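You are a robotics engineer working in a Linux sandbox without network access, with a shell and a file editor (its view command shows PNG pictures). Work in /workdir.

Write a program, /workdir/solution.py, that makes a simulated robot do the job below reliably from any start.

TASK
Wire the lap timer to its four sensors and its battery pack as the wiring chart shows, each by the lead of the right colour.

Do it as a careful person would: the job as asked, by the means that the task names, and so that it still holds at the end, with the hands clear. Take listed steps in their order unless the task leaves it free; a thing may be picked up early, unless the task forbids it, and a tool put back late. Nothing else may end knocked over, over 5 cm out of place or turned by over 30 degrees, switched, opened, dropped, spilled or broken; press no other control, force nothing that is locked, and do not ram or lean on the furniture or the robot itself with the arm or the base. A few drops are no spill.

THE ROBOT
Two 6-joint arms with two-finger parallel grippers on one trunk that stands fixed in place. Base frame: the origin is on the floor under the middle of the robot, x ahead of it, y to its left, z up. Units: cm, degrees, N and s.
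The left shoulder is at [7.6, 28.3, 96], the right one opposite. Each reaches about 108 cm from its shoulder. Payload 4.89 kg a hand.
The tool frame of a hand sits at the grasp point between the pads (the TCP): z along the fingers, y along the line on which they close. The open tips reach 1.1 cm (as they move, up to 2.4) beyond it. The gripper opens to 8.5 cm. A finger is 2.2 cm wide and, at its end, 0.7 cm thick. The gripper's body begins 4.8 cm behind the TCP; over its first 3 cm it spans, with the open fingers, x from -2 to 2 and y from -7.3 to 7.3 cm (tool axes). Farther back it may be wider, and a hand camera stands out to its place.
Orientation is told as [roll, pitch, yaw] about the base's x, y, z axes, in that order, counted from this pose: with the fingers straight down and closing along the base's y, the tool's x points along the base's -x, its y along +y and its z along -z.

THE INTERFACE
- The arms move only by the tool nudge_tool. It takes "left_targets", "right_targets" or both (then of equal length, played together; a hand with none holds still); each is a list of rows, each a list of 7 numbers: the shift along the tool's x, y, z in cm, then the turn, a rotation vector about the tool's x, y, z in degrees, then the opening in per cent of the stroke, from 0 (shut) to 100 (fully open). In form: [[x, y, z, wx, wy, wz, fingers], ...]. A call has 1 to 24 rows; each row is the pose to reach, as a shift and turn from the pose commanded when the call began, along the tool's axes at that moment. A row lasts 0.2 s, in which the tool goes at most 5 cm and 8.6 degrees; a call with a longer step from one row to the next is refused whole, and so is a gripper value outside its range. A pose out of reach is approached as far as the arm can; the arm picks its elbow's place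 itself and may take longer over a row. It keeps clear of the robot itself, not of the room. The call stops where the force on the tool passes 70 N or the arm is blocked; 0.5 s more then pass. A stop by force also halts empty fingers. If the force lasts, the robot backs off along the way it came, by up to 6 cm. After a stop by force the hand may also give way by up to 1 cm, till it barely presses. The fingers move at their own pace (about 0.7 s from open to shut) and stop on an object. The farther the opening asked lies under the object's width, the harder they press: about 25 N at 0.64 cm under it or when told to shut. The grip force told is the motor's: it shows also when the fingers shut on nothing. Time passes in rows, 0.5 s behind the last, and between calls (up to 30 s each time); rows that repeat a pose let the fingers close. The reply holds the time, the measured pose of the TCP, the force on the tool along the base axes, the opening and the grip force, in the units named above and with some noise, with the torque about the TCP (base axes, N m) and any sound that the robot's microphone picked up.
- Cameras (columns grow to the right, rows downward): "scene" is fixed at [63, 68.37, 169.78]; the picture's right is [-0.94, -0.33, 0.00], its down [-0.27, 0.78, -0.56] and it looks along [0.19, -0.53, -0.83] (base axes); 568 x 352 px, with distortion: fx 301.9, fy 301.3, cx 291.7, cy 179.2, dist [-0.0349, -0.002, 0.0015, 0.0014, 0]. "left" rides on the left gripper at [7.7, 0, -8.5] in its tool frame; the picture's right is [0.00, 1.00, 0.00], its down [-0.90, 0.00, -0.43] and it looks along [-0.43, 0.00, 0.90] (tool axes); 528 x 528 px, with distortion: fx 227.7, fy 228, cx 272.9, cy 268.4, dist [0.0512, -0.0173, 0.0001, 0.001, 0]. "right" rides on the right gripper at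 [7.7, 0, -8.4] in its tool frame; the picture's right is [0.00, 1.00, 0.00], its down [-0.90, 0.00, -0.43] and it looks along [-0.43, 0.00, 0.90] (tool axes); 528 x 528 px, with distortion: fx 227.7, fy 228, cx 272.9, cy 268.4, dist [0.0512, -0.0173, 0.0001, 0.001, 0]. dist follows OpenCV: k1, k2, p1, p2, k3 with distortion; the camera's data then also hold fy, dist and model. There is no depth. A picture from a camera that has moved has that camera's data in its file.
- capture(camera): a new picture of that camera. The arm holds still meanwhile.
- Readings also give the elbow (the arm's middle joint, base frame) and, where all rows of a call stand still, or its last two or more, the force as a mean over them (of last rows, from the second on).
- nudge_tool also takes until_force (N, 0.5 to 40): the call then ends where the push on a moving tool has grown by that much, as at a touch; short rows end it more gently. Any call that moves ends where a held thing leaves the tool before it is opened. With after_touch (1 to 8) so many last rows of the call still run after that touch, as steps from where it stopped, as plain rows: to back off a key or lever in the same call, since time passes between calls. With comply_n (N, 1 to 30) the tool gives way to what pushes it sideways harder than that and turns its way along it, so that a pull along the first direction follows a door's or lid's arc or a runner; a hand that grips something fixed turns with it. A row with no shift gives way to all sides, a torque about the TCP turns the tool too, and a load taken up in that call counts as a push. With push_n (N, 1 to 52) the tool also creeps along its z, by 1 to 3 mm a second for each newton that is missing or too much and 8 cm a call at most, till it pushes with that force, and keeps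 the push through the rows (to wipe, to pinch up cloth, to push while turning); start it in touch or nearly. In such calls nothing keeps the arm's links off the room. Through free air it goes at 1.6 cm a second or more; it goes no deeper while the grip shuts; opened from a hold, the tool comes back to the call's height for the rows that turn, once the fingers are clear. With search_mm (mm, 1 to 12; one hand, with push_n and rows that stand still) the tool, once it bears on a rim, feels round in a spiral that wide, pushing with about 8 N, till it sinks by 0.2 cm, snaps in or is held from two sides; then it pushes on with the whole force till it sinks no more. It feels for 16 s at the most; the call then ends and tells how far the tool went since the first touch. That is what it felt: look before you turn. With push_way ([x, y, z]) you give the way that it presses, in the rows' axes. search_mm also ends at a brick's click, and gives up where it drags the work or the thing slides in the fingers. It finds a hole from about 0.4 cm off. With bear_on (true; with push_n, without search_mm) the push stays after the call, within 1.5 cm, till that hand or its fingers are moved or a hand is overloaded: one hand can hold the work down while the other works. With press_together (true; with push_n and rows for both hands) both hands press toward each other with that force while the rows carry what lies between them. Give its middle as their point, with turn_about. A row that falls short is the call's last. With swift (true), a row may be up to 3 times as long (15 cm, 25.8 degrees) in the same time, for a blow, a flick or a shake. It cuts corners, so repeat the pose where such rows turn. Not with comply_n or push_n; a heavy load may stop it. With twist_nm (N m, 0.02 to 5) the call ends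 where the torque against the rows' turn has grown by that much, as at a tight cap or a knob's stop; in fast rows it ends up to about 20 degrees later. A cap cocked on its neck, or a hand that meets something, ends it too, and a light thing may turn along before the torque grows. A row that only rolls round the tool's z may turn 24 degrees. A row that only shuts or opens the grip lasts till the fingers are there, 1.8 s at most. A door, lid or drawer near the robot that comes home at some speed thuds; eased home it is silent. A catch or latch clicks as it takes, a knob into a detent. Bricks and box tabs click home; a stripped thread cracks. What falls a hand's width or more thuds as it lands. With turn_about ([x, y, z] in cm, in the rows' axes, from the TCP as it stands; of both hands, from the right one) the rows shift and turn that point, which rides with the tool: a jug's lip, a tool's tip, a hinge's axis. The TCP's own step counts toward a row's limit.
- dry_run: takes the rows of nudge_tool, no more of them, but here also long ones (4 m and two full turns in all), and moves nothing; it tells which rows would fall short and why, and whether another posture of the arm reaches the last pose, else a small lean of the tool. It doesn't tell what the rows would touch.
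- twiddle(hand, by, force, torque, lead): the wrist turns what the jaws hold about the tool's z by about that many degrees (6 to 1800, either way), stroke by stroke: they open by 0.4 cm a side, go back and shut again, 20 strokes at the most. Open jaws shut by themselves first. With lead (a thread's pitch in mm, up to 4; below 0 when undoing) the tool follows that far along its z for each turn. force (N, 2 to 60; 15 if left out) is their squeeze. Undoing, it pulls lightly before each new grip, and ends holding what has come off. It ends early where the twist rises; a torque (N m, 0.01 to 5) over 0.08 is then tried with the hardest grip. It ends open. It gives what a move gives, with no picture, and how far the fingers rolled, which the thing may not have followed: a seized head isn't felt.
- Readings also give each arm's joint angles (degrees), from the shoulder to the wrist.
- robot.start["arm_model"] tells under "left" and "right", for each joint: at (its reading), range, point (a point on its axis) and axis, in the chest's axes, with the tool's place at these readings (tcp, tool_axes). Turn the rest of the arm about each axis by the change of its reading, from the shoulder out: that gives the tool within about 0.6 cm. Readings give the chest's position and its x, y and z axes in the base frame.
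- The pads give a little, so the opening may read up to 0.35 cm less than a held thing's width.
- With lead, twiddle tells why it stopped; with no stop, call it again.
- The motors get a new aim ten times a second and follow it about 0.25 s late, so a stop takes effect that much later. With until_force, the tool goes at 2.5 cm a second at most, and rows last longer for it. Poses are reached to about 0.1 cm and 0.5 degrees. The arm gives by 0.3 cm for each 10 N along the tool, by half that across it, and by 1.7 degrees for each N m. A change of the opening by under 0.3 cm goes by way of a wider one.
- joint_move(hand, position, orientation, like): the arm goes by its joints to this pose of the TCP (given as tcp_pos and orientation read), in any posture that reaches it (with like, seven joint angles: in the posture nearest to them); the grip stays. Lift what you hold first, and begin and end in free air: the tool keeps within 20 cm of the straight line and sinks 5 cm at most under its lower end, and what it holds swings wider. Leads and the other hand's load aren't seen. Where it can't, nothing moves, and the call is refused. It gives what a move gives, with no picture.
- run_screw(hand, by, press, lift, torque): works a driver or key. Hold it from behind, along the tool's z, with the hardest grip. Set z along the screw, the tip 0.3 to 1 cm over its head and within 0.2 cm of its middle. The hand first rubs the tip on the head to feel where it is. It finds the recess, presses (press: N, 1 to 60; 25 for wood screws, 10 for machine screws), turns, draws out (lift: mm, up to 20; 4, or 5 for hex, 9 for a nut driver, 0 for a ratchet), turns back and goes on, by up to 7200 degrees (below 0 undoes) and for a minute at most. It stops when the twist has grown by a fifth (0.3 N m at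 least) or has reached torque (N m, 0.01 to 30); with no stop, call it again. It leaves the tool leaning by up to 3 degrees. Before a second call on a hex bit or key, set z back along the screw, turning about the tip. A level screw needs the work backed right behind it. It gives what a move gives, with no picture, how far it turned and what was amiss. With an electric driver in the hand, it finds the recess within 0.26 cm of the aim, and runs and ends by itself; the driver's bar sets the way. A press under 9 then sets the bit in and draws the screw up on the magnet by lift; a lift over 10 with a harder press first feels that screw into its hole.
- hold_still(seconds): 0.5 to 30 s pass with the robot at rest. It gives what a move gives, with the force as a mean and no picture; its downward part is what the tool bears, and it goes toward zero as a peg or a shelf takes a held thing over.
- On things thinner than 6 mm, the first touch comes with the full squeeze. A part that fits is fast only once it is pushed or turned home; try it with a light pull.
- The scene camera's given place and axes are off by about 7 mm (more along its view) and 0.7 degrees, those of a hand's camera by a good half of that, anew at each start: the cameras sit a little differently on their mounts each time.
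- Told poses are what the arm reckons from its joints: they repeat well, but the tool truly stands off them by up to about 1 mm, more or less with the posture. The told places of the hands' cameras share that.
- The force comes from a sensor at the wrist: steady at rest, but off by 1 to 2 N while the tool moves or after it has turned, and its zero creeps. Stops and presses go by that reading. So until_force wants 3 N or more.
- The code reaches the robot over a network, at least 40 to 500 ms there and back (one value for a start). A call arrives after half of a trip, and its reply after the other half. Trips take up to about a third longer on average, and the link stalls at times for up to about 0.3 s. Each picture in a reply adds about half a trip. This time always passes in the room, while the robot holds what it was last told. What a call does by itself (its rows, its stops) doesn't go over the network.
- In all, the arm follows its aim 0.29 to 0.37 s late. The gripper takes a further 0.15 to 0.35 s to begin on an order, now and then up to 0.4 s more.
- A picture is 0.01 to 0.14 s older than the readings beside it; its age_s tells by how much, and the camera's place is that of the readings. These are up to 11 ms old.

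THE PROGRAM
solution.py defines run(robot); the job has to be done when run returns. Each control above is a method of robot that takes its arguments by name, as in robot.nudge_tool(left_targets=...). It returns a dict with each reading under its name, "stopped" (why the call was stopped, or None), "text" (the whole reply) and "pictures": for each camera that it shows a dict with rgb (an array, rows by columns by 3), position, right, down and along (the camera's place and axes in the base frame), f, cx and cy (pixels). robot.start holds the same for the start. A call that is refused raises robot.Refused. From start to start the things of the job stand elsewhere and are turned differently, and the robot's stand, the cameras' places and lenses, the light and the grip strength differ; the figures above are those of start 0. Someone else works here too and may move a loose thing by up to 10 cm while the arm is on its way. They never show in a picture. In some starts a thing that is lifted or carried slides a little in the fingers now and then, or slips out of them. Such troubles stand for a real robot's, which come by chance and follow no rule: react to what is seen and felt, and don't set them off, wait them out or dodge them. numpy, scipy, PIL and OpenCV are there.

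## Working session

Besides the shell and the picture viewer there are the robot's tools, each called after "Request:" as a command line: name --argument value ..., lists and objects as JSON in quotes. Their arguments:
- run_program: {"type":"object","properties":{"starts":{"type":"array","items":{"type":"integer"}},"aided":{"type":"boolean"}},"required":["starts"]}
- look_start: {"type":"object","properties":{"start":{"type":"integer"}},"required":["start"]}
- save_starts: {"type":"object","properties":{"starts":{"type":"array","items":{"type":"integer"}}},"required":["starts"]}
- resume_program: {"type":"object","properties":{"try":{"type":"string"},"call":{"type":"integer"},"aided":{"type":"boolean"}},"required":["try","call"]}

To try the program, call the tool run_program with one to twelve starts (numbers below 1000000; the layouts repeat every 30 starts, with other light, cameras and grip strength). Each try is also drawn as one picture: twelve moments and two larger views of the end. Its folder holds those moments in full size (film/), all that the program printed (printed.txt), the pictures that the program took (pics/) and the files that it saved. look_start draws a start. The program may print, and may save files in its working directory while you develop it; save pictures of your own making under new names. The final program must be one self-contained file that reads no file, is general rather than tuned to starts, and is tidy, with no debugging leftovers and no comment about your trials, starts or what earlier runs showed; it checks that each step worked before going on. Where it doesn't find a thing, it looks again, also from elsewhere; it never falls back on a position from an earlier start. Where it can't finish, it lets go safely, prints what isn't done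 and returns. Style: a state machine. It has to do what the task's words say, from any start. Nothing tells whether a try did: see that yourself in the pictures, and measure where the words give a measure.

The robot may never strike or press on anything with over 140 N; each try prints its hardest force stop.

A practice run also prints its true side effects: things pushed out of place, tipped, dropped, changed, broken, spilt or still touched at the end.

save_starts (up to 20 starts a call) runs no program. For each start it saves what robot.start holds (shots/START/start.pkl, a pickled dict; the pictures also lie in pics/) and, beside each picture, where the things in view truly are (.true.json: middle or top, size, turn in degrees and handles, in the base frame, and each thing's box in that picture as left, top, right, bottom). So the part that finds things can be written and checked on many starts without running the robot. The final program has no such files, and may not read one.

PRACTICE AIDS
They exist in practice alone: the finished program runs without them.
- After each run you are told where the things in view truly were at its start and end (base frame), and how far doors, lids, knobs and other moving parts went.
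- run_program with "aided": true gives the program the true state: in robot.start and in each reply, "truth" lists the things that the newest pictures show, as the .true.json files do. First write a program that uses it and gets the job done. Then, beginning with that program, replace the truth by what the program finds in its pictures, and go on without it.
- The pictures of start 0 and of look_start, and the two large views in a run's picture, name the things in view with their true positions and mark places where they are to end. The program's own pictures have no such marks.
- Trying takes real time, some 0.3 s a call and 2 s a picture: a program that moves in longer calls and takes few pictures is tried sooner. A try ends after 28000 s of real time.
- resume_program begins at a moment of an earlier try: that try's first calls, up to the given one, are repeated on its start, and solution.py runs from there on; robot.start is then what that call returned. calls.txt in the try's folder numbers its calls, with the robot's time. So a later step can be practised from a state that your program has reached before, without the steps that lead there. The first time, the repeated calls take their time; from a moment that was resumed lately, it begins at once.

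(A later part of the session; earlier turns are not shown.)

View /workdir/tmp/a.png

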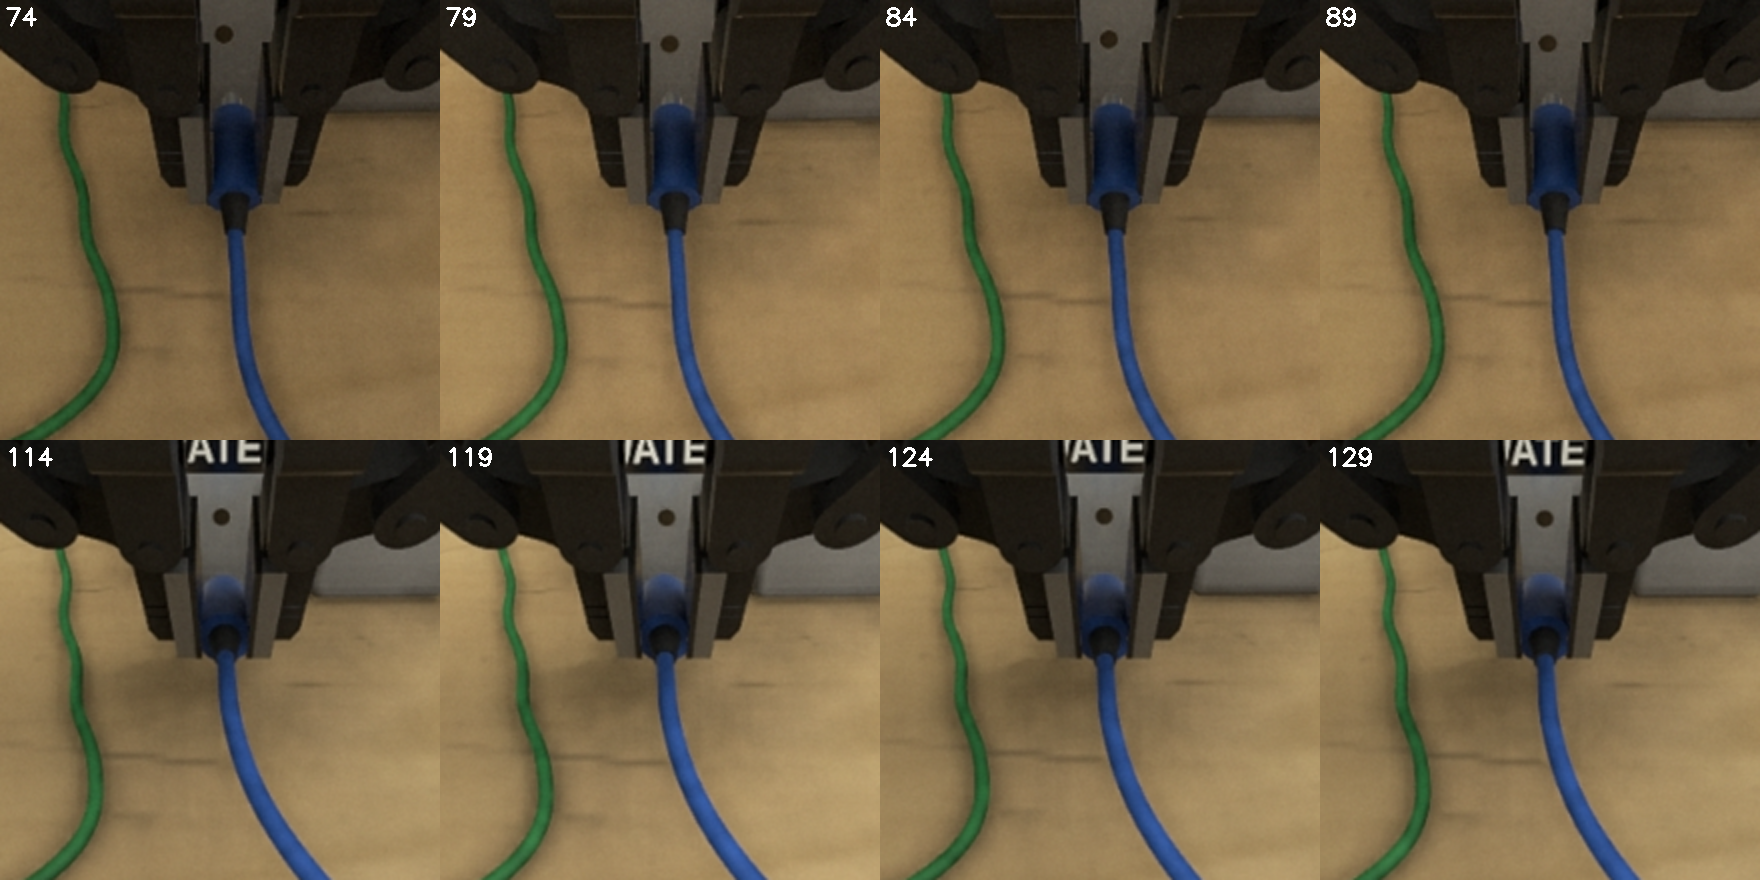

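```bash
cd /workdir && ls && wc -l src/*.py && cat src/a_head.py src/b_calib.py src/b_hand.py src/c_row.py src/d_chart.py
```

```text
base.py
camlib.py
dev_tail.py
devlib.py
mk.sh
mont.py
pics
runs
shots
show.py
sol.py
solution.py
src
start0
survey.py
t_chart.py
t_col.py
t_held.py
t_map.py
t_plan.py
t_plugs.py
t_row.py
tmp
  118 src/a_head.py
   36 src/b_calib.py
   29 src/b_hand.py
  126 src/c_row.py
  111 src/d_chart.py
  120 src/e_space.py
  210 src/f_leads.py
   69 src/g_arms.py
  163 src/h_plan.py
  346 src/i_job.py
 1328 total
"""Wire the lap timer to its sensors and its battery pack as the wiring chart shows.

Units are cm, degrees and N, in the robot's base frame unless a name says otherwise.
"""
import enum
import functools
import itertools
from dataclasses import dataclass, replace

import cv2
import numpy as np
from scipy import ndimage, optimize
from scipy.sparse import csgraph
from scipy.spatial.transform import Rotation

HANDS = ("left", "right")
COLOURS = ("red", "green", "blue", "yellow", "white")
UP = np.array([0.0, 0.0, 1.0])
FINGERS_DOWN = np.diag([-1.0, 1.0, -1.0])

# A plug along its axis, from the middle of its barrel: boot, barrel, pin.
BOOT_END, BARREL_END, PIN_END = -2.4, 1.4, 2.4
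BARREL_RADIUS, CABLE_RADIUS, LEAD_LENGTH = 0.69, 0.2, 48.0

# The finger pads, in the tool frame.
PAD_HALF_WIDTH, PAD_THICKNESS, PAD_LENGTH = 1.1, 0.7, 3.75
TIP_OPEN, TIP_SHUT, STROKE = 1.1, 2.4, 8.5


# ---------------------------------------------------------------- geometry

def rotation_of(orientation):
    return Rotation.from_euler("xyz", orientation, degrees=True).as_matrix() @ FINGERS_DOWN


def leaning(tilt, yaw):
    """Tool axes with the fingers leaning by tilt from straight down toward the heading yaw."""
    return rotation_of([0.0, -tilt, yaw])


def heading(yaw):
    return np.array([np.cos(np.radians(yaw)), np.sin(np.radians(yaw)), 0.0])


def yaw_of(vector):
    return float(np.degrees(np.arctan2(vector[1], vector[0])))


def wrap(angle):
    return (angle + 180.0) % 360.0 - 180.0


def unit(vector):
    return vector / np.linalg.norm(vector, axis=-1, keepdims=True)


def turn_between(first, second):
    """Rotation vector, in the first axes, that turns them into the second."""
    return Rotation.from_matrix(first.T @ second).as_rotvec(degrees=True)


def grid(origin, across, down, columns, rows):
    u, v = np.meshgrid(np.arange(columns), np.arange(rows))
    return np.asarray(origin) + u[..., None] * np.asarray(across) + v[..., None] * np.asarray(down)


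# ---------------------------------------------------------------- pictures

class View:
    """A picture with the place of its camera and of the tool that carries it."""

    def __init__(self, picture, tcp, axes, width, mount=(0.0,) * 6):
        self.rgb = np.asarray(picture["rgb"], np.float32)
        self.tcp, self.tool_axes, self.width = np.asarray(tcp, float), axes, width
        self.position = np.asarray(picture["position"], float) + axes @ np.asarray(mount[:3])
        left, _, right = np.linalg.svd(np.array([picture[key] for key in ("right", "down", "along")], float).T)
        self.axes = Rotation.from_rotvec(axes @ np.asarray(mount[3:]), degrees=True).as_matrix() @ left @ right
        self.lens = np.array([[picture["f"], 0.0, picture["cx"]],
                              [0.0, picture.get("fy", picture["f"]), picture["cy"]], [0.0, 0.0, 1.0]])
        self.dist = np.asarray(picture.get("dist", np.zeros(5)), float)
        self.grey = self.rgb.mean(axis=2)

    def project(self, points):
        """Pixels of base-frame points; far outside the picture for those that it cannot show."""
        local = (np.asarray(points, float) - self.position) @ self.axes
        depth = np.maximum(local[..., 2], 1e-3)
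        x, y = local[..., 0] / depth, local[..., 1] / depth
        r2 = x * x + y * y
        k1, k2, p1, p2, k3 = self.dist
        gain = 1 + r2 * (k1 + r2 * (k2 + r2 * k3))
        u = self.lens[0, 0] * (x * gain + 2 * p1 * x * y + p2 * (r2 + 2 * x * x)) + self.lens[0, 2]
        v = self.lens[1, 1] * (y * gain + p1 * (r2 + 2 * y * y) + 2 * p2 * x * y) + self.lens[1, 2]
        return np.where((r2 < 3.2)[..., None], np.stack([u, v], -1), -1000.0)

    def rays(self, pixels):
        pixels = np.asarray(pixels, float)
        flat = cv2.undistortPoints(pixels.reshape(-1, 1, 2), self.lens, self.dist).reshape(-1, 2)
        return unit(np.c_[flat, np.ones(len(flat))] @ self.axes.T).reshape(pixels.shape[:-1] + (3,))

    def on_plane(self, pixels, point, normal):
        rays = self.rays(pixels)
        return self.position + rays * ((point - self.position) @ normal / (rays @ normal))[..., None]

    def from_tool(self, points):
        return self.tcp + np.asarray(points) @ self.tool_axes.T

    def inside(self, pixels, margin=2):
        height, width = self.grey.shape
        return ((pixels >= margin) & (pixels <= np.array([width, height]) - 1 - margin)).all(-1)


def sample(image, pixels, interpolation=cv2.INTER_LINEAR):
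    """The image's values at pixels of any array shape; zero outside it."""
    pixels = np.asarray(pixels, np.float32)
    flat = pixels.reshape(-1, 2)
    padded = np.pad(flat, ((0, -len(flat) % 512), (0, 0))).reshape(-1, 512, 2)
    values = cv2.remap(image, padded[..., 0].copy(), padded[..., 1].copy(), interpolation)
    return values.reshape((-1,) + image.shape[2:])[:len(flat)].reshape(pixels.shape[:-1] + image.shape[2:])
def camera_mount(view):
    """Shift and turn of a hand camera off its told place (tool axes), from the open pads' outline, or None."""
    half, back = view.width / 2, TIP_OPEN - PAD_LENGTH
    edges = [((0.55, half, TIP_OPEN), (-0.45, half, TIP_OPEN), (0, -1, 0), 10),
             ((-1.03, half, TIP_OPEN - 0.7), (-1.03, half, back + 1.0), (0, -1, 0), 12),
             ((0.88, half + 0.1, TIP_OPEN), (0.88, half + 0.22, TIP_OPEN), (0, 0, 1), 5)]
    points, normals = [], []
    for (first, last, outward, count), side in itertools.product(edges, (1, -1)):
        line = view.from_tool(np.linspace(first, last, count) * [1, side, 1])
        pixels = view.project(line)
        normal = unit((pixels[-1] - pixels[0])[::-1] * [1, -1])
        beyond = view.project(line[0] + view.tool_axes @ (np.array(outward) * [1, side, 1] * 0.1)) - pixels[0]
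        points.append(line)
        normals.append(np.tile(normal * np.sign(normal @ beyond), (count, 1)))
    points, normals = np.vstack(points), np.vstack(normals)
    level = np.log(cv2.GaussianBlur(view.grey, (0, 0), 0.7) + 12)

    def outline(mount):
        turn = Rotation.from_rotvec(view.tool_axes @ mount[3:], degrees=True).as_matrix()
        return view.project(view.position + (points - view.position - view.tool_axes @ mount[:3]) @ turn)

    steps = np.arange(-1.3, 1.31, 0.065)
    shifts = np.stack(np.meshgrid(steps, steps[4:-4], steps[::2]), -1).reshape(-1, 3)
    pixels = view.project(points - shifts[:, None] @ view.tool_axes.T)
    contrast = np.clip(sample(level, pixels + 1.5 * normals) - sample(level, pixels - 1.5 * normals), -1, 0.7)
    mount = np.r_[shifts[contrast.mean(axis=1).argmax()], 0.0, 0.0, 0.0]
    reach = np.arange(-3.0, 3.01, 0.25)
    for _ in range(4):
        pixels = outline(mount)
        profile = sample(view.grey, pixels[:, None] + reach[:, None] * normals[:, None], cv2.INTER_CUBIC)
        rise = np.maximum(np.gradient(profile, axis=1), 0) ** 3 + 1e-9
        found = pixels + ((rise @ reach) / rise.sum(axis=1))[:, None] * normals
        fit = optimize.least_squares(lambda m: np.r_[((outline(m) - found) * normals).sum(axis=1), m[3:] / [1.5, 0.2, 1.5]],
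                                     mount, loss="soft_l1", f_scale=0.4)
        mount = fit.x
    return mount if np.percentile(np.abs(fit.fun[:-3]), 85) < 0.6 else None
# ---------------------------------------------------------------- the hand's shape

def finger_tip(width):
    """How far the tips reach beyond the TCP at an opening; the fingers swing on 5.7 cm links."""
    return TIP_SHUT - 5.7 + np.sqrt(5.7 ** 2 - (width / 2 - 0.63) ** 2)


@functools.lru_cache(maxsize=64)
def hand_balls(width):
    """Balls (x, y, z, radius; tool frame) that together cover the hand."""
    tip, half = finger_tip(width), width / 2
    knuckle = 5.4 + 0.08 * width
    balls = [(0, 0, -7.6, 2.8), (0, 0, -11.5, 4.4), (0, 0, -15.5, 4.4), (0, 0, -19.5, 4.8),
             (8.3, 0, -10.2, 2.4), (5.2, 0, -12.2, 1.5), (-4.3, 0, -9.9, 2.3), (-4.3, 0, -12.0, 2.3)]
    for x, y in itertools.product((-1, 1), (-1, 1)):
        balls += [(0.55 * x, y * (half + 0.65), tip - back, 0.72) for back in (0.65, 1.6, 2.5, 3.4)]
        balls += [(0.7 * x, y * (half + 0.9), tip - 4.9, 1.2), (0.7 * x, y * (half + 2.1), tip - 5.2, 1.2),
                  (0.7 * x, y * (half + 2.1 + knuckle) / 2, (tip - 12.5) / 2, 1.4), (0.7 * x, y * knuckle, -7.3, 1.4)]
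    return np.array(balls, float)


def behind_hand(view, points):
    """Which points the camera's own hand hides."""
    balls = hand_balls(view.width)
    balls = balls[balls[:, 0] < 4]
    offsets = balls[:, :3] - (view.position - view.tcp) @ view.tool_axes
    rays = unit((np.asarray(points) - view.position) @ view.tool_axes)
    hidden = rays @ offsets.T > np.sqrt((offsets ** 2).sum(axis=1) - (balls[:, 3] + 0.1) ** 2)
    return hidden.any(axis=-1) | (rays[..., 0] < -1.5 * rays[..., 2])
# ---------------------------------------------------------------- the row of devices

PORTS, BOXES = 5, 5
PORT_PITCH, SOCKET_HEIGHT, HOLE_RADIUS = 3.4, 3.55, 0.28


@dataclass
class Row:
    """The sockets of the timer (port 1 first) and of the boxes, all in one upright plane."""
    ports: np.ndarray
    boxes: np.ndarray
    yaw: float

    @property
    def inward(self):
        return heading(self.yaw)

    @property
    def leftward(self):
        return heading(self.yaw + 90)

    @property
    def table(self):
        return float(self.ports[:, 2].mean() - SOCKET_HEIGHT)

    @property
    def sockets(self):
        return np.vstack([self.ports, self.boxes])

    def local(self, points):
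        """Depth behind the fronts, distance left of the middle port and height over the table."""
        offset = np.asarray(points) - self.ports[PORTS // 2]
        return np.stack([offset @ self.inward, offset @ self.leftward, offset[..., 2] + SOCKET_HEIGHT], -1)

    def point(self, depth, side, height):
        return self.ports[PORTS // 2] + depth * self.inward + side * self.leftward + (height - SOCKET_HEIGHT) * UP


def dark_spots(view, radius):
    """Pixels and contrasts of small spots that are darker than all of a ring round them."""
    level = np.log(cv2.GaussianBlur(view.grey, (0, 0), 0.8) + 10)
    size = level.shape[::-1]
    ring = np.min([cv2.warpAffine(level, np.float32([[1, 0, radius * np.cos(a)], [0, 1, radius * np.sin(a)]]), size)
                   for a in np.arange(12) * np.pi / 6], axis=0)
    contrast = ring - level
    rows, columns = np.nonzero((contrast == ndimage.maximum_filter(contrast, 5)) & (contrast > 0.12))
    order = np.argsort(-contrast[rows, columns])[:90]
    spots = []
    for v, u in zip(rows[order], columns[order]):
        weight = np.maximum(contrast[v - 2:v + 3, u - 2:u + 3], 0)
        spots.append(np.array([u, v]) - 2 + np.array(ndimage.center_of_mass(weight))[::-1])
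    return np.array(spots).reshape(-1, 2), contrast[rows[order], columns[order]]


def find_row(view):
    """The ten sockets in a picture of the whole row, or None."""
    spots, contrast = dark_spots(view, 3.8)
    if len(spots) < PORTS + BOXES:
        return None
    rays = view.rays(spots)
    below = rays[:, 2] < -0.2
    flat, contrast = rays[below] / -rays[below, 2:], contrast[below]
    best, best_score = None, 0.0
    for first, last in itertools.permutations(range(len(flat)), 2):
        span = flat[first] - flat[last]
        drop = (PORTS - 1) * PORT_PITCH / np.linalg.norm(span)
        if abs(wrap(yaw_of(span) - 90)) > 25 or not 10 < drop < 36:
            continue
        points = view.position + flat * drop
        row = Row(np.linspace(points[first], points[last], PORTS), np.zeros((0, 3)), yaw_of(span) - 90)
        gaps = np.linalg.norm(points[None] - row.ports[:, None], axis=2)
        if gaps.min(axis=1).max() > 0.3:
            continue
        depth, side, _ = row.local(points).T
        boxes = []
        for index in np.argsort(-contrast):
            in_line = abs(depth[index]) < 0.7 and 11 < abs(side[index]) < 45
            if in_line and all(abs(side[index] - side[other]) > 4.5 for other in boxes):
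                boxes.append(index)
        score = contrast[gaps.argmin(axis=1)].sum() + contrast[boxes[:BOXES]].sum()
        if len(boxes) >= BOXES and score > best_score:
            row.boxes = points[sorted(boxes[:BOXES], key=lambda index: -side[index])]
            best, best_score = row, score
    return best


def see_hole(view, row, guess, reach=0.7):
    """Where a picture shows the hole near guess in the plane of the fronts, or None."""
    step = 0.03
    half = int((reach + 0.65) / step)
    points = grid(guess + half * step * (row.leftward + UP), -step * row.leftward, -step * UP, 2 * half + 1, 2 * half + 1)
    pixels = view.project(points)
    if not view.inside(pixels).all():
        return None
    patch = sample(view.grey, pixels, cv2.INTER_CUBIC)
    arm = int(0.52 / step)
    distance = np.hypot(*np.mgrid[-arm:arm + 1, -arm:arm + 1]) * step
    pattern = (1 / (1 + np.exp((HOLE_RADIUS - distance) / 0.04))).astype(np.float32)
    match = cv2.matchTemplate(patch, pattern, cv2.TM_CCOEFF_NORMED, mask=(distance < 0.52).astype(np.float32))
    _, score, _, (u, v) = cv2.minMaxLoc(np.nan_to_num(match, posinf=0.0, neginf=0.0))
    window = patch[v:v + 2 * arm + 1, u:u + 2 * arm + 1]
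    deep = window[distance < 0.15].mean() < 0.85 * window[(distance > 0.4) & (distance < 0.52)].mean()
    return points[v + arm, u + arm] if score > 0.8 and deep else None


def refine_row(row, views):
    """The row fitted to the holes in near pictures; None unless each hole shows in one of them."""
    for reach in (0.9, 0.5):
        sights = [(index, view, see_hole(view, row, socket, reach))
                  for view in views for index, socket in enumerate(row.sockets)]
        sights = [(index, view, view.project(hole)) for index, view, hole in sights if hole is not None]
        if len({index for index, _, _ in sights}) < PORTS + BOXES:
            return None

        def model(values):
            middle, yaw, sides = values[:3], values[3], values[4:]
            ports = PORT_PITCH * (PORTS // 2 - np.arange(PORTS))
            return Row(middle + np.outer(ports, heading(yaw + 90)), middle + np.outer(sides, heading(yaw + 90)), yaw)

        def misfit(values):
            sockets = model(values).sockets
            return np.concatenate([view.project(sockets[index]) - pixel for index, view, pixel in sights])

        start = np.r_[row.ports[PORTS // 2], row.yaw, row.local(row.boxes)[:, 1]]
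        row = model(optimize.least_squares(misfit, start, loss="soft_l1").x)
    return row
# ---------------------------------------------------------------- the wiring chart

CHART_SIZE, CHART_LEAN, CHART_FOOT = (19.3, 42.0, 36.5), 30.0, 10.5
CHART_LINES = 2.72 + 4.435 * np.arange(PORTS)[::-1]
NUMBER_PLATE, NAME_PLATE, PLATE_HEIGHT = (-17.6, -12.6), (6.05, 19.35), 3.55


def on_chart(pose, across, height):
    """Points of the board for a pose (x, y, z, yaw) of the middle of its stand."""
    pose = np.asarray(pose, float)
    turn, lean = np.radians(pose[..., 3, None]), np.radians(CHART_LEAN)
    depth = height * np.sin(lean) - CHART_SIZE[0] / 2
    x = pose[..., 0, None] + depth * np.cos(turn) + across * np.sin(turn)
    y = pose[..., 1, None] + depth * np.sin(turn) - across * np.cos(turn)
    return np.stack([x, y, pose[..., 2, None] + CHART_FOOT + height * np.cos(lean) + 0 * x], -1)


def plate_outlines(gap):
    """Pairs of board points, just inside and just outside the edges of the dark plates."""
    inner, outer = [], []
    for line, (left, right) in itertools.product(CHART_LINES, (NUMBER_PLATE, NAME_PLATE)):
        for across, side in itertools.product((left + 0.6, right - 0.6), (-1, 1)):
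            inner.append((across, line + side * (PLATE_HEIGHT / 2 - gap)))
            outer.append((across, line + side * (PLATE_HEIGHT / 2 + gap)))
        for edge, side in ((left, -1), (right, 1)):
            inner.append((edge - side * gap, line + 1.0))
            outer.append((edge + side * gap, line + 1.0))
    return np.array(inner).T, np.array(outer).T


def find_chart(view, row):
    """Pose of the chart behind the devices, or None unless all of its plates show."""
    level = np.log(cv2.GaussianBlur(view.rgb.max(axis=2), (0, 0), 0.8) + 5)

    def contrast(poses, gap):
        inner, outer = (view.project(on_chart(poses, *points)) for points in plate_outlines(gap))
        steps = np.clip(sample(level, outer) - sample(level, inner), -0.8, 0.8)
        return steps * (view.inside(inner) & view.inside(outer))

    best = []
    for yaw in row.yaw + np.arange(-36.0, 36.1, 3.0):
        places = grid(row.point(10, -34, 0), 0.8 * row.inward, 0.8 * row.leftward, 50, 86).reshape(-1, 3)
        poses = np.c_[places, np.full(len(places), yaw)]
        scores = contrast(poses, 0.42).mean(axis=1)
        best.append((scores.max(), poses[scores.argmax()]))
    fits = [optimize.minimize(lambda pose: -contrast(pose, 0.25).mean(), start, method="Nelder-Mead", options={
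        "initial_simplex": start + np.vstack([np.zeros(4), np.diag([0.5, 0.5, 0.3, 2.0])]), "xatol": 0.02})
        for _, start in sorted(best, key=lambda pair: -pair[0])[:4]]
    pose = min(fits, key=lambda fit: fit.fun).x
    plates = contrast(pose, 0.4).reshape(2 * PORTS, -1)
    return pose if np.median(plates, axis=1).min() > 0.25 and plates.min() > 0.05 else None


def word_shape(patch):
    """The bright lettering on a dark plate, cut to its bounds and brought to one size."""
    ink = np.clip((patch - np.percentile(patch, 15)) / (np.percentile(patch, 98) - np.percentile(patch, 15)), 0, 1)
    columns = np.nonzero(np.percentile(ink, 92, axis=0) > 0.5)[0]
    rows = np.nonzero(np.percentile(ink, 92, axis=1) > 0.5)[0]
    if len(columns) < 2 or len(rows) < 2:
        return np.zeros(96 * 16)
    word = cv2.resize(ink[rows[0]:rows[-1] + 1, columns[0]:columns[-1] + 1], (96, 16), interpolation=cv2.INTER_AREA)
    word = cv2.GaussianBlur(word, (0, 0), 1.6)
    word -= word.mean(axis=1, keepdims=True)
    return unit(word.ravel())


def match_words(printed, labels):
    """For each printed word the index of the label that reads the same, or None unless that is clear."""
    likeness = np.array([word_shape(p) for p in printed]) @ np.array([word_shape(p) for p in labels]).T
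    ranked = sorted(((likeness[np.arange(len(order)), order].sum(), order)
                     for order in itertools.permutations(range(len(labels)))), reverse=True)
    (best, order), (second, _) = ranked[:2]
    return order if best > 0.55 * len(order) and best - second > 0.15 else None


def device_label(views, row, socket, half_width, low, high):
    """The lettering over a socket, from the nearest picture that shows it."""
    points = grid(socket + half_width * row.leftward + high * UP, -0.03 * row.leftward, -0.03 * UP,
                  int(2 * half_width / 0.03), int((high - low) / 0.03))
    clear = [view for view in views if view.inside(view.project(points)).all() and not behind_hand(view, points).any()]
    if not clear:
        return None
    view = min(clear, key=lambda view: np.linalg.norm(view.position - socket))
    return sample(view.grey, view.project(points), cv2.INTER_CUBIC)


def bar_colour(view, pose, line):
    across = np.r_[np.linspace(-11.5, -7.5, 12), np.linspace(2.5, 5.0, 8)]
    bar = np.median(sample(view.rgb, view.project(on_chart(pose, across, line - 0.57))), axis=0)
    paper = np.median(sample(view.rgb, view.project(on_chart(pose, across, line + 1.0))), axis=0)
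    inks = {"red": (0.8, 0.3, 0.3), "green": (0.3, 0.65, 0.4), "blue": (0.3, 0.45, 0.8),
            "yellow": (0.95, 0.8, 0.3), "white": (1.0, 1.0, 1.0)}
    return max(inks, key=lambda name: unit(np.array(inks[name])) @ unit(bar / paper))


def read_chart(view, pose, near_views, row):
    """For each colour its two sockets (indices into row.sockets), or None if anything is unclear."""
    def plates(left, right):
        across, height = np.meshgrid(np.arange(left + 0.4, right - 0.4, 0.07), np.arange(1.5, -1.5, -0.07))
        return [sample(view.grey, view.project(on_chart(pose, across.ravel(), line + height.ravel())),
                       cv2.INTER_CUBIC).reshape(across.shape) for line in CHART_LINES]

    numbers = [device_label(near_views, row, socket, 1.0, 1.15, 3.1) for socket in row.ports]
    names = [device_label(near_views, row, socket, 2.33, 1.55, 2.87) for socket in row.boxes]
    if any(label is None for label in numbers + names):
        return None
    ports, boxes = match_words(plates(*NUMBER_PLATE), numbers), match_words(plates(*NAME_PLATE), names)
    colours = [bar_colour(view, pose, line) for line in CHART_LINES]
    if ports is None or boxes is None or len(set(colours)) < PORTS:
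        return None
    return {colour: (port, PORTS + box) for colour, port, box in zip(colours, ports, boxes)}
```

```bash
cd /workdir && cat src/e_space.py src/f_leads.py src/g_arms.py
```

```text
# ---------------------------------------------------------------- where the hands can go

WRIST_BACK, WRIST_LINK, WRIST_OFFSET, ARM_STRETCH, WRIST_ROLL = 24.2, 10.0, 13.3, 80.3, 163.0


@dataclass
class Pose:
    """A place of the TCP, with the fingers leaning by tilt toward the heading yaw (not wrapped)."""
    tcp: np.ndarray
    tilt: float
    yaw: float

    def axes(self):
        return leaning(self.tilt, self.yaw)

    def shifted(self, shift):
        return Pose(self.tcp + shift, self.tilt, self.yaw)

    def at_height(self, z):
        return self.shifted((z - self.tcp[2]) * UP)

    def steps_to(self, goal, length, angle):
        """Poses from here to the goal, at most so far apart."""
        turn = np.hypot(goal.tilt - self.tilt, goal.yaw - self.yaw)
        count = max(1, int(np.ceil(max(np.linalg.norm(goal.tcp - self.tcp) / length, turn / angle))))
        return [Pose(self.tcp + share * (goal.tcp - self.tcp), self.tilt + share * (goal.tilt - self.tilt),
                     self.yaw + share * (goal.yaw - self.yaw)) for share in np.arange(1, count + 1) / count]


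@dataclass
class Solid:
    """A convex body: the points p with normals @ p <= offsets."""
    normals: np.ndarray
    offsets: np.ndarray

    @classmethod
    def block(cls, origin, yaw, depths, sides, heights):
        axes = np.array([heading(yaw), heading(yaw + 90), UP])
        bounds = np.array([depths, sides, heights], float) + (axes @ origin)[:, None]
        return cls(np.vstack([-axes, axes]), np.r_[-bounds[:, 0], bounds[:, 1]])

    def distance(self, points):
        return (points @ self.normals.T - self.offsets).max(axis=-1)

    def hides(self, eye, rays, margin):
        rates = rays @ self.normals.T
        crossings = (self.offsets + margin - self.normals @ eye) / np.where(rates == 0, 1e-9, rates)
        enters = np.where(rates < 0, crossings, 0.0).max(axis=-1)
        return enters < np.where(rates >= 0, crossings, np.inf).min(axis=-1)


class Space:
    """What stands on the table: the devices, the chart, and the plugs that are in their sockets."""

    def __init__(self, row, chart):
        self.row, self.chart, self.plugged = row, chart, {}
        foot = row.point(0, 0, 0)
        self.devices = [Solid.block(foot, row.yaw, (0, 5), (-9, 9), (0, 11.3))]
        for side in row.local(row.boxes)[:, 1]:
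            self.devices += [Solid.block(foot, row.yaw, (0, 5), (side - 2.75, side + 2.75), (0, 7)),
                             Solid.block(foot, row.yaw, (1.2, 3.8), (side - 1.6, side + 1.6), (7, 12))]
        depth, width, height = CHART_SIZE
        stand = Solid.block(chart[:3], chart[3], (-depth / 2, depth / 2), (-width / 2, width / 2), (-1, height))
        lean = np.radians(CHART_LEAN)
        normal = np.sin(lean) * UP - np.cos(lean) * heading(chart[3])
        self.stand = Solid(np.vstack([stand.normals, normal]),
                           np.r_[stand.offsets, normal @ on_chart(chart, 0.0, 0.0)[0]])

    @property
    def solids(self):
        plugs = [Solid.block(self.row.sockets[index], self.row.yaw, (BOOT_END - BARREL_END, 0), (-0.7, 0.7), (-0.7, 0.7))
                 for index in self.plugged]
        return self.devices + plugs + [self.stand]

    def distance(self, points):
        """How far points are from the nearest solid; the loose chart is given a wider berth."""
        return np.min([solid.distance(points) - (1.0 if solid is self.stand else 0.0) for solid in self.solids], axis=0)

    def room(self, arm, poses, width):
        """The least gap that the hand and its wrist leave in these poses; below zero if one is out of reach."""
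        hand, balls = hand_balls(width), []
        for pose in poses:
            wrist = arm.wrist(pose)
            if wrist is None:
                return -100.0
            balls += [np.c_[pose.tcp + hand[:, :3] @ pose.axes.T, hand[:, 3]], np.c_[wrist, np.full(len(wrist), 6.5)]]
        balls = np.vstack(balls)
        return float((self.distance(balls[:, :3]) - balls[:, 3]).min())

    def room_along(self, arm, poses, width):
        return self.room(arm, [step for first, last in zip(poses, poses[1:])
                               for step in first.steps_to(last, 1.5, 8.0)], width)


@dataclass
class Arm:
    """An arm's reach: side is 1 for the left and -1 for the right, base the point that it swings round."""
    side: int
    base: np.ndarray

    def bearing(self, pose):
        offset = pose.tcp - WRIST_BACK * pose.axes[:, 2] - self.base
        return yaw_of(offset) + self.side * np.degrees(np.arcsin(min(1.0, WRIST_OFFSET / np.hypot(*offset[:2]))))

    def wrist(self, pose):
        """The three joints of the wrist in a pose, or None if it is out of reach."""
        bearing = self.bearing(pose)
        across = heading(bearing + 90)
        last = pose.tcp - WRIST_BACK * pose.axes[:, 2]
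        middle = last - WRIST_LINK * unit(np.cross(pose.axes[:, 2], across))
        first = middle + self.side * WRIST_OFFSET * across
        if np.linalg.norm(first - self.base) > ARM_STRETCH or abs(pose.yaw - bearing) > WRIST_ROLL:
            return None
        return np.array([first, middle, last])

    def pose(self, tcp, tilt, yaw):
        """The pose with its yaw counted the way that the wrist can turn."""
        bearing = self.bearing(Pose(tcp, tilt, yaw))
        return Pose(tcp, tilt, bearing + wrap(yaw - bearing))
# ---------------------------------------------------------------- the leads on the table

# Tints are log(red / green) and log(green / blue); those of the leads are counted from that of the wood.
WOOD_TINT = (0.2, 0.36)
LEAD_TINTS = {"red": (0.83, -0.19), "green": (-0.87, 0.22), "blue": (-0.6, -0.85),
              "yellow": (0.06, 1.1), "white": (-0.14, -0.25)}
UNSEEN, OFF_TABLE, BARE = -3, -2, -1

# The outline of a barrel: place along it, angle round it from where its front stands out, way out (along, across).
OUTLINE = np.array([(along, 90 * side, 0, side) for along in (-1.0, -0.35, 0.35, 1.0) for side in (-1, 1)]
                   + [(BARREL_END, angle, 1, 0) for angle in (-40, -15, 15, 40)]
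                   + [(-BARREL_END, angle, -1, 0) for angle in (130, 145, 215, 230)])
# Places along a plug's axis (cable, boot, barrel, pin and beyond), and how dark and colour there speak for a plug.
SPINE, SPINE_DARK, SPINE_COLOUR = np.array([
    (-3.3, 0, 0.05), (-2.8, 0, 0.06), (-2.1, 0.11, 0), (-1.8, 0.11, 0), (-0.4, 0, 0.06), (0.4, 0, 0.06),
    (1.9, -0.08, -0.04), (2.8, 0, -0.06), (3.3, 0, -0.05)]).T


@dataclass
class Plug:
    colour: str
    middle: np.ndarray
    yaw: float
    score: float


def ramp(values, low, high):
    return np.clip((values - low) / (high - low), 0, 1).astype(np.float32)


def disc(radius):
    return cv2.getStructuringElement(cv2.MORPH_ELLIPSE, (2 * int(radius) + 1,) * 2)


def barrel_outline(middles, axes, eye):
    """Points on the outline of barrels as seen from the eye, and the way out of the outline at each."""
    middles, axes = middles[..., None, :], axes[..., None, :]
    ray = unit(middles - eye)
    across = unit(np.cross(axes, ray))
    proud = np.where((axes * ray).sum(axis=-1, keepdims=True) < 0, -1, 1) * np.cross(axes, across)
    along, angle, forward, sideways = OUTLINE.T[..., None]
    rim = np.cos(np.radians(angle)) * proud + np.sin(np.radians(angle)) * across
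    return middles + along * axes + BARREL_RADIUS * rim, forward * np.cross(ray, across) + sideways * across


class Sight:
    """What a picture shows: how much of each lead's colour there is in each pixel, and where the table is."""

    def __init__(self, view, space):
        self.view, self.space = view, space
        level = np.log(cv2.GaussianBlur(view.rgb, (0, 0), 0.6) + 8)
        tint, level = level[..., :2] - level[..., 1:], level[..., 1]
        self.shown = self.unhidden()
        wood_tint, lit = np.array(WOOD_TINT), self.shown & (level > 3.6)
        for width in (0.2, 0.14, 0.1):
            wood = lit & (np.linalg.norm(tint - wood_tint, axis=2) < width)
            wood_tint = np.median(tint[wood], axis=0) if wood.any() else wood_tint
        tint = tint - wood_tint
        level = level - self.spread(level * wood) / self.spread(wood)
        self.table = self.hull(wood)
        self.shares = {}
        for colour, lead_tint in LEAD_TINTS.items():
            size = np.linalg.norm(lead_tint)
            along = tint @ lead_tint / size
            across = np.abs(tint @ [lead_tint[1], -lead_tint[0]]) / size
            self.shares[colour] = ramp(along / size, 0.1, 0.65) * ramp(across - 0.25 * along, 0.12, 0.04)
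        coloured = np.max([self.shares[colour] for colour in COLOURS if colour != "white"], axis=0)
        blue_fringe = ramp(cv2.dilate(self.shares["blue"], disc(4)), 0.5, 0.7) * ramp(level, 0.15, 0.02)
        self.shares["white"] = ramp(self.shares["white"], 0.3, 1.0) * ramp(level, -0.45, -0.15) * (1 - blue_fringe)
        self.dark = ramp(level, -0.3, -0.9) * (1 - coloured)

    def unhidden(self):
        height, width = self.view.grey.shape
        rays = self.view.rays(grid((1, 1), (3, 0), (0, 3), width // 3, height // 3))
        hidden = behind_hand(self.view, self.view.position + rays) | (rays[..., 2] > -0.2)
        for solid in self.space.solids:
            hidden |= solid.hides(self.view.position, rays, 0.25)
        return cv2.resize(hidden.astype(np.float32), (width, height)) < 0.3

    @staticmethod
    def spread(image):
        small = cv2.resize(image.astype(np.float32), None, fx=0.125, fy=0.125, interpolation=cv2.INTER_AREA)
        blurred = cv2.GaussianBlur(small, (0, 0), 1.5) + 0.01 * cv2.GaussianBlur(small, (0, 0), 10)
        return cv2.resize(blurred, image.shape[::-1]) + 1e-9

    @staticmethod
    def hull(wood):
        patches = cv2.morphologyEx(wood.astype(np.uint8), cv2.MORPH_OPEN, disc(4))
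        _, labels, sizes, _ = cv2.connectedComponentsWithStats(patches)
        patches = patches * (sizes[labels, cv2.CC_STAT_AREA] > 1500)
        table = np.zeros(wood.shape, np.uint8)
        if patches.any():
            cv2.fillConvexPoly(table, cv2.convexHull(cv2.findNonZero(patches)), 1)
        return cv2.erode(table, disc(3)) > 0

    def plug_scores(self, colour, places, gap):
        """How much the picture looks as if a plug lay on the table at these places (x, y, yaw)."""
        turn = np.radians(places[..., 2])
        axes = np.stack([np.cos(turn), np.sin(turn), 0 * turn], -1)
        middles = np.concatenate([places[..., :2], 0 * places[..., 2:] + self.space.row.table + BARREL_RADIUS], -1)
        outline, outward = barrel_outline(middles, axes, self.view.position)
        inner, outer = self.view.project(outline - gap * outward), self.view.project(outline + gap * outward)
        spine = self.view.project(middles[..., None, :] + SPINE[:, None] * axes[..., None, :])
        share, dark = self.shares[colour] * self.shown, self.dark * self.shown
        edges = (sample(share, inner) - sample(share, outer)).mean(axis=-1)
        return 0.55 * edges + sample(dark, spine) @ SPINE_DARK + sample(share, spine) @ SPINE_COLOUR

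    def plugs(self, colour):
        """The plugs of a colour that lie on the table."""
        thickness = cv2.distanceTransform(((self.shares[colour] > 0.5) & self.shown & self.table).astype(np.uint8),
                                          cv2.DIST_L2, 5)
        rows, columns = np.nonzero((thickness > 1.8) & (thickness == cv2.dilate(thickness, disc(2))))
        if not len(rows):
            return []
        seeds = self.view.on_plane(np.c_[columns, rows], self.space.row.point(0, 0, BARREL_RADIUS), UP)
        radii = thickness[rows, columns] * ((seeds - self.view.position) @ self.view.axes[:, 2]) / self.view.lens[0, 0]
        near = np.linalg.norm(seeds - self.view.position, axis=1) < 60
        tried, found = [], []
        for index in sorted(np.nonzero(near & (radii > 0.42) & (radii < 1.4))[0], key=lambda index: -radii[index]):
            if len(tried) >= 8 or any(np.linalg.norm(seeds[index] - other) < 1.3 for other in tried):
                continue
            tried.append(seeds[index])
            place = np.r_[seeds[index, :2], 0.0]
            for gap, step, count, turns in ((0.3, 0.35, 3, np.arange(-180, 180, 20)), (0.2, 0.12, 2, np.arange(-12, 13, 4)),
                                            (0.15, 0.05, 2, np.arange(-4, 5, 2))):
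                shifts = step * np.arange(-count, count + 1)
                places = place + np.stack(np.meshgrid(shifts, shifts, turns), -1).reshape(-1, 3)
                scores = self.plug_scores(colour, places, gap)
                place = places[scores.argmax()]
            middle = np.r_[place[:2], self.space.row.table + BARREL_RADIUS]
            found.append(Plug(colour, middle, wrap(place[2]), float(self.plug_scores(colour, place[None], 0.22)[0])))
        return distinct([plug for plug in found if plug.score > 0.5], 1.2)


def distinct(plugs, gap):
    """The clearest of each group of sightings that lie within the gap."""
    kept = []
    for plug in sorted(plugs, key=lambda plug: -plug.score):
        if all(np.linalg.norm(plug.middle - other.middle) > gap for other in kept):
            kept.append(plug)
    return kept


class TableMap:
    """The table from above, put together from pictures: bare wood, cables by colour, and the loose plugs."""
    CELL, CORNER, SHAPE = 0.25, (-26.0, -80.0), (280, 680)

    def __init__(self, space):
        self.space, row = space, space.row
        self.points = grid(row.point(*self.CORNER, CABLE_RADIUS), self.CELL * row.leftward, self.CELL * row.inward,
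                           *self.SHAPE[::-1])
        self.labels, self.ranges = np.full(self.SHAPE, UNSEEN), np.full(self.SHAPE, np.inf)
        self.plugs = []

    def add(self, sight):
        view = sight.view
        shares = np.array([sight.shares[colour] for colour in COLOURS])
        labels = np.where(shares.max(axis=0) > 0.4, shares.argmax(axis=0), BARE)
        labels = np.where(sight.shown, np.where(sight.table, labels, OFF_TABLE), UNSEEN).astype(np.float32)
        plugs = [plug for colour in COLOURS for plug in sight.plugs(colour)]
        for plug in plugs:
            outline, outward = barrel_outline(plug.middle, heading(plug.yaw), view.position)
            pin = plug.middle + (PIN_END + 0.3) * heading(plug.yaw)
            corners = view.project(np.vstack([outline + 0.3 * outward, pin]))
            cv2.fillConvexPoly(labels, cv2.convexHull(np.round(corners).astype(np.int32)), UNSEEN)
        self.plugs = distinct(self.plugs + plugs, 1.2)
        labels = sample(labels - UNSEEN, view.project(self.points), cv2.INTER_NEAREST).astype(int) + UNSEEN
        ranges = np.linalg.norm(self.points - view.position, axis=2)
        better = (labels != UNSEEN) & (ranges < self.ranges)
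        self.labels[better], self.ranges[better] = labels[better], ranges[better]

    def at(self, image, points):
        cells = (self.space.row.local(points)[..., :2] - self.CORNER) / self.CELL
        return sample(image.astype(np.float32), cells[..., ::-1], cv2.INTER_NEAREST)

    def loose(self, colour):
        return [plug for plug in self.plugs if plug.colour == colour]

    def bare_round(self):
        """For each cell the radius of the bare wood round it."""
        return cv2.distanceTransform((self.labels == BARE).astype(np.uint8), cv2.DIST_L2, 5) * self.CELL

    def clutter(self, middle, yaw, inner, outer):
        """How much cable (cm) and how many plugs lie where fingers would close on a thing from both sides."""
        along, across = np.meshgrid(np.arange(-1.6, 1.21, 0.2), np.arange(inner, outer, 0.2))
        points = middle + along[..., None] * heading(yaw) + np.multiply.outer([across, -across], heading(yaw + 90))
        cable = self.at(self.labels >= 0, points).sum() * 0.04 / (2 * CABLE_RADIUS)
        others = [plug for plug in self.plugs if np.linalg.norm((plug.middle - middle)[:2]) > 1.2]
        spines = [plug.middle + np.outer((-1.8, -0.8, 0, 0.8, 1.8), heading(plug.yaw)) for plug in others]
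        return cable + 6 * sum(np.linalg.norm((points[..., None, :] - spine)[..., :2], axis=-1).min() < BARREL_RADIUS
                               for spine in spines)

    def cable(self, colour):
        """Points along the cable of a colour, about 0.75 cm apart."""
        _, pieces, sizes, _ = cv2.connectedComponentsWithStats((self.labels == COLOURS.index(colour)).astype(np.uint8))
        points = self.points[(pieces > 0) & (sizes[pieces, cv2.CC_STAT_AREA] >= 12)]
        beads = []
        while len(points) and len(beads) < 250:
            centre = points[np.linalg.norm(points - points[0], axis=1) < 0.6].mean(axis=0)
            beads.append(centre)
            points = points[np.linalg.norm(points - centre, axis=1) >= 0.6]
        return np.array(beads).reshape(-1, 3)


def along_cable(beads, start):
    """How far each point of a cable is from a start, going by way of the cable."""
    points = np.vstack([start, beads])[:, :2]
    gaps = np.linalg.norm(points[None] - points[:, None], axis=2)
    tree = csgraph.minimum_spanning_tree(gaps + 1e-6)
    return csgraph.shortest_path(np.where(gaps < 1.6, gaps, tree.toarray()), directed=False, indices=0)[1:]
# ---------------------------------------------------------------- moving a hand

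class Hand:
    """One arm with its gripper and camera. It keeps the commanded pose, from which the rows are counted."""

    def __init__(self, robot, name):
        self.robot, self.name, self.reading = robot, name, robot.start
        base = np.add(robot.start["chest position"], robot.start["arm_model"][name]["point"][0])
        self.arm = Arm(1 if name == "left" else -1, base)
        self.opening, self.mounts = STROKE, []
        self.settle()

    @property
    def tcp(self):
        return np.array(self.reading[self.name + "_tcp_pos"], float)

    @property
    def measured_axes(self):
        return rotation_of(self.reading[self.name + "_orientation"])

    @property
    def width(self):
        return float(self.reading[self.name + "_width"])

    def heard(self, sound):
        return any(sound in line for line in self.reading["text"].splitlines() if "heard" in line)

    def settle(self):
        """Count from where the hand is, after a move that did not end where it was told to."""
        self.axes = self.measured_axes
        yaw = yaw_of(self.axes[:, 1]) - 90
        tilt = np.degrees(np.arctan2(self.axes[:, 2] @ heading(yaw), -self.axes[2, 2]))
        self.pose = self.arm.pose(self.tcp, float(tilt), yaw)

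    def play(self, poses, guard=None):
        """Go through the poses, one a row; False if the hand is stopped or falls short."""
        options = {"until_force": guard} if guard else {}
        percent = 100.0 * self.opening / STROKE
        for first in range(0, len(poses), 20):
            part = poses[first:first + 20]
            rows = [[*map(float, (pose.tcp - self.pose.tcp) @ self.axes), *map(float, turn_between(self.axes, pose.axes)),
                     percent] for pose in part]
            self.reading = self.robot.nudge_tool(**{self.name + "_targets": rows}, **options)
            self.pose, self.axes = part[-1], part[-1].axes
            short = (np.linalg.norm(self.tcp - self.pose.tcp) > 0.8
                     or np.linalg.norm(turn_between(self.axes, self.measured_axes)) > 4)
            if self.reading["stopped"] or short:
                self.settle()
                return False
        return True

    def move(self, *goals, step=4.0, guard=None):
        """Go through the goals in straight lines, pausing at each so that no corner is cut."""
        poses = []
        for start, goal in zip((self.pose,) + goals, goals):
            poses += start.steps_to(goal, step, 7.5) + [goal]
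        return self.play(poses, guard)

    def grip(self, opening):
        self.opening = opening
        self.play([self.pose] * 2)

    def look(self):
        picture = self.robot.capture(camera=self.name)["pictures"][self.name]
        if len(self.mounts) < 5 and self.width > STROKE - 0.2:
            mount = camera_mount(View(picture, self.tcp, self.measured_axes, self.width))
            self.mounts += [] if mount is None else [mount]
        mount = np.median(self.mounts, axis=0) if self.mounts else np.zeros(6)
        return View(picture, self.tcp, self.measured_axes, self.width, mount)
```

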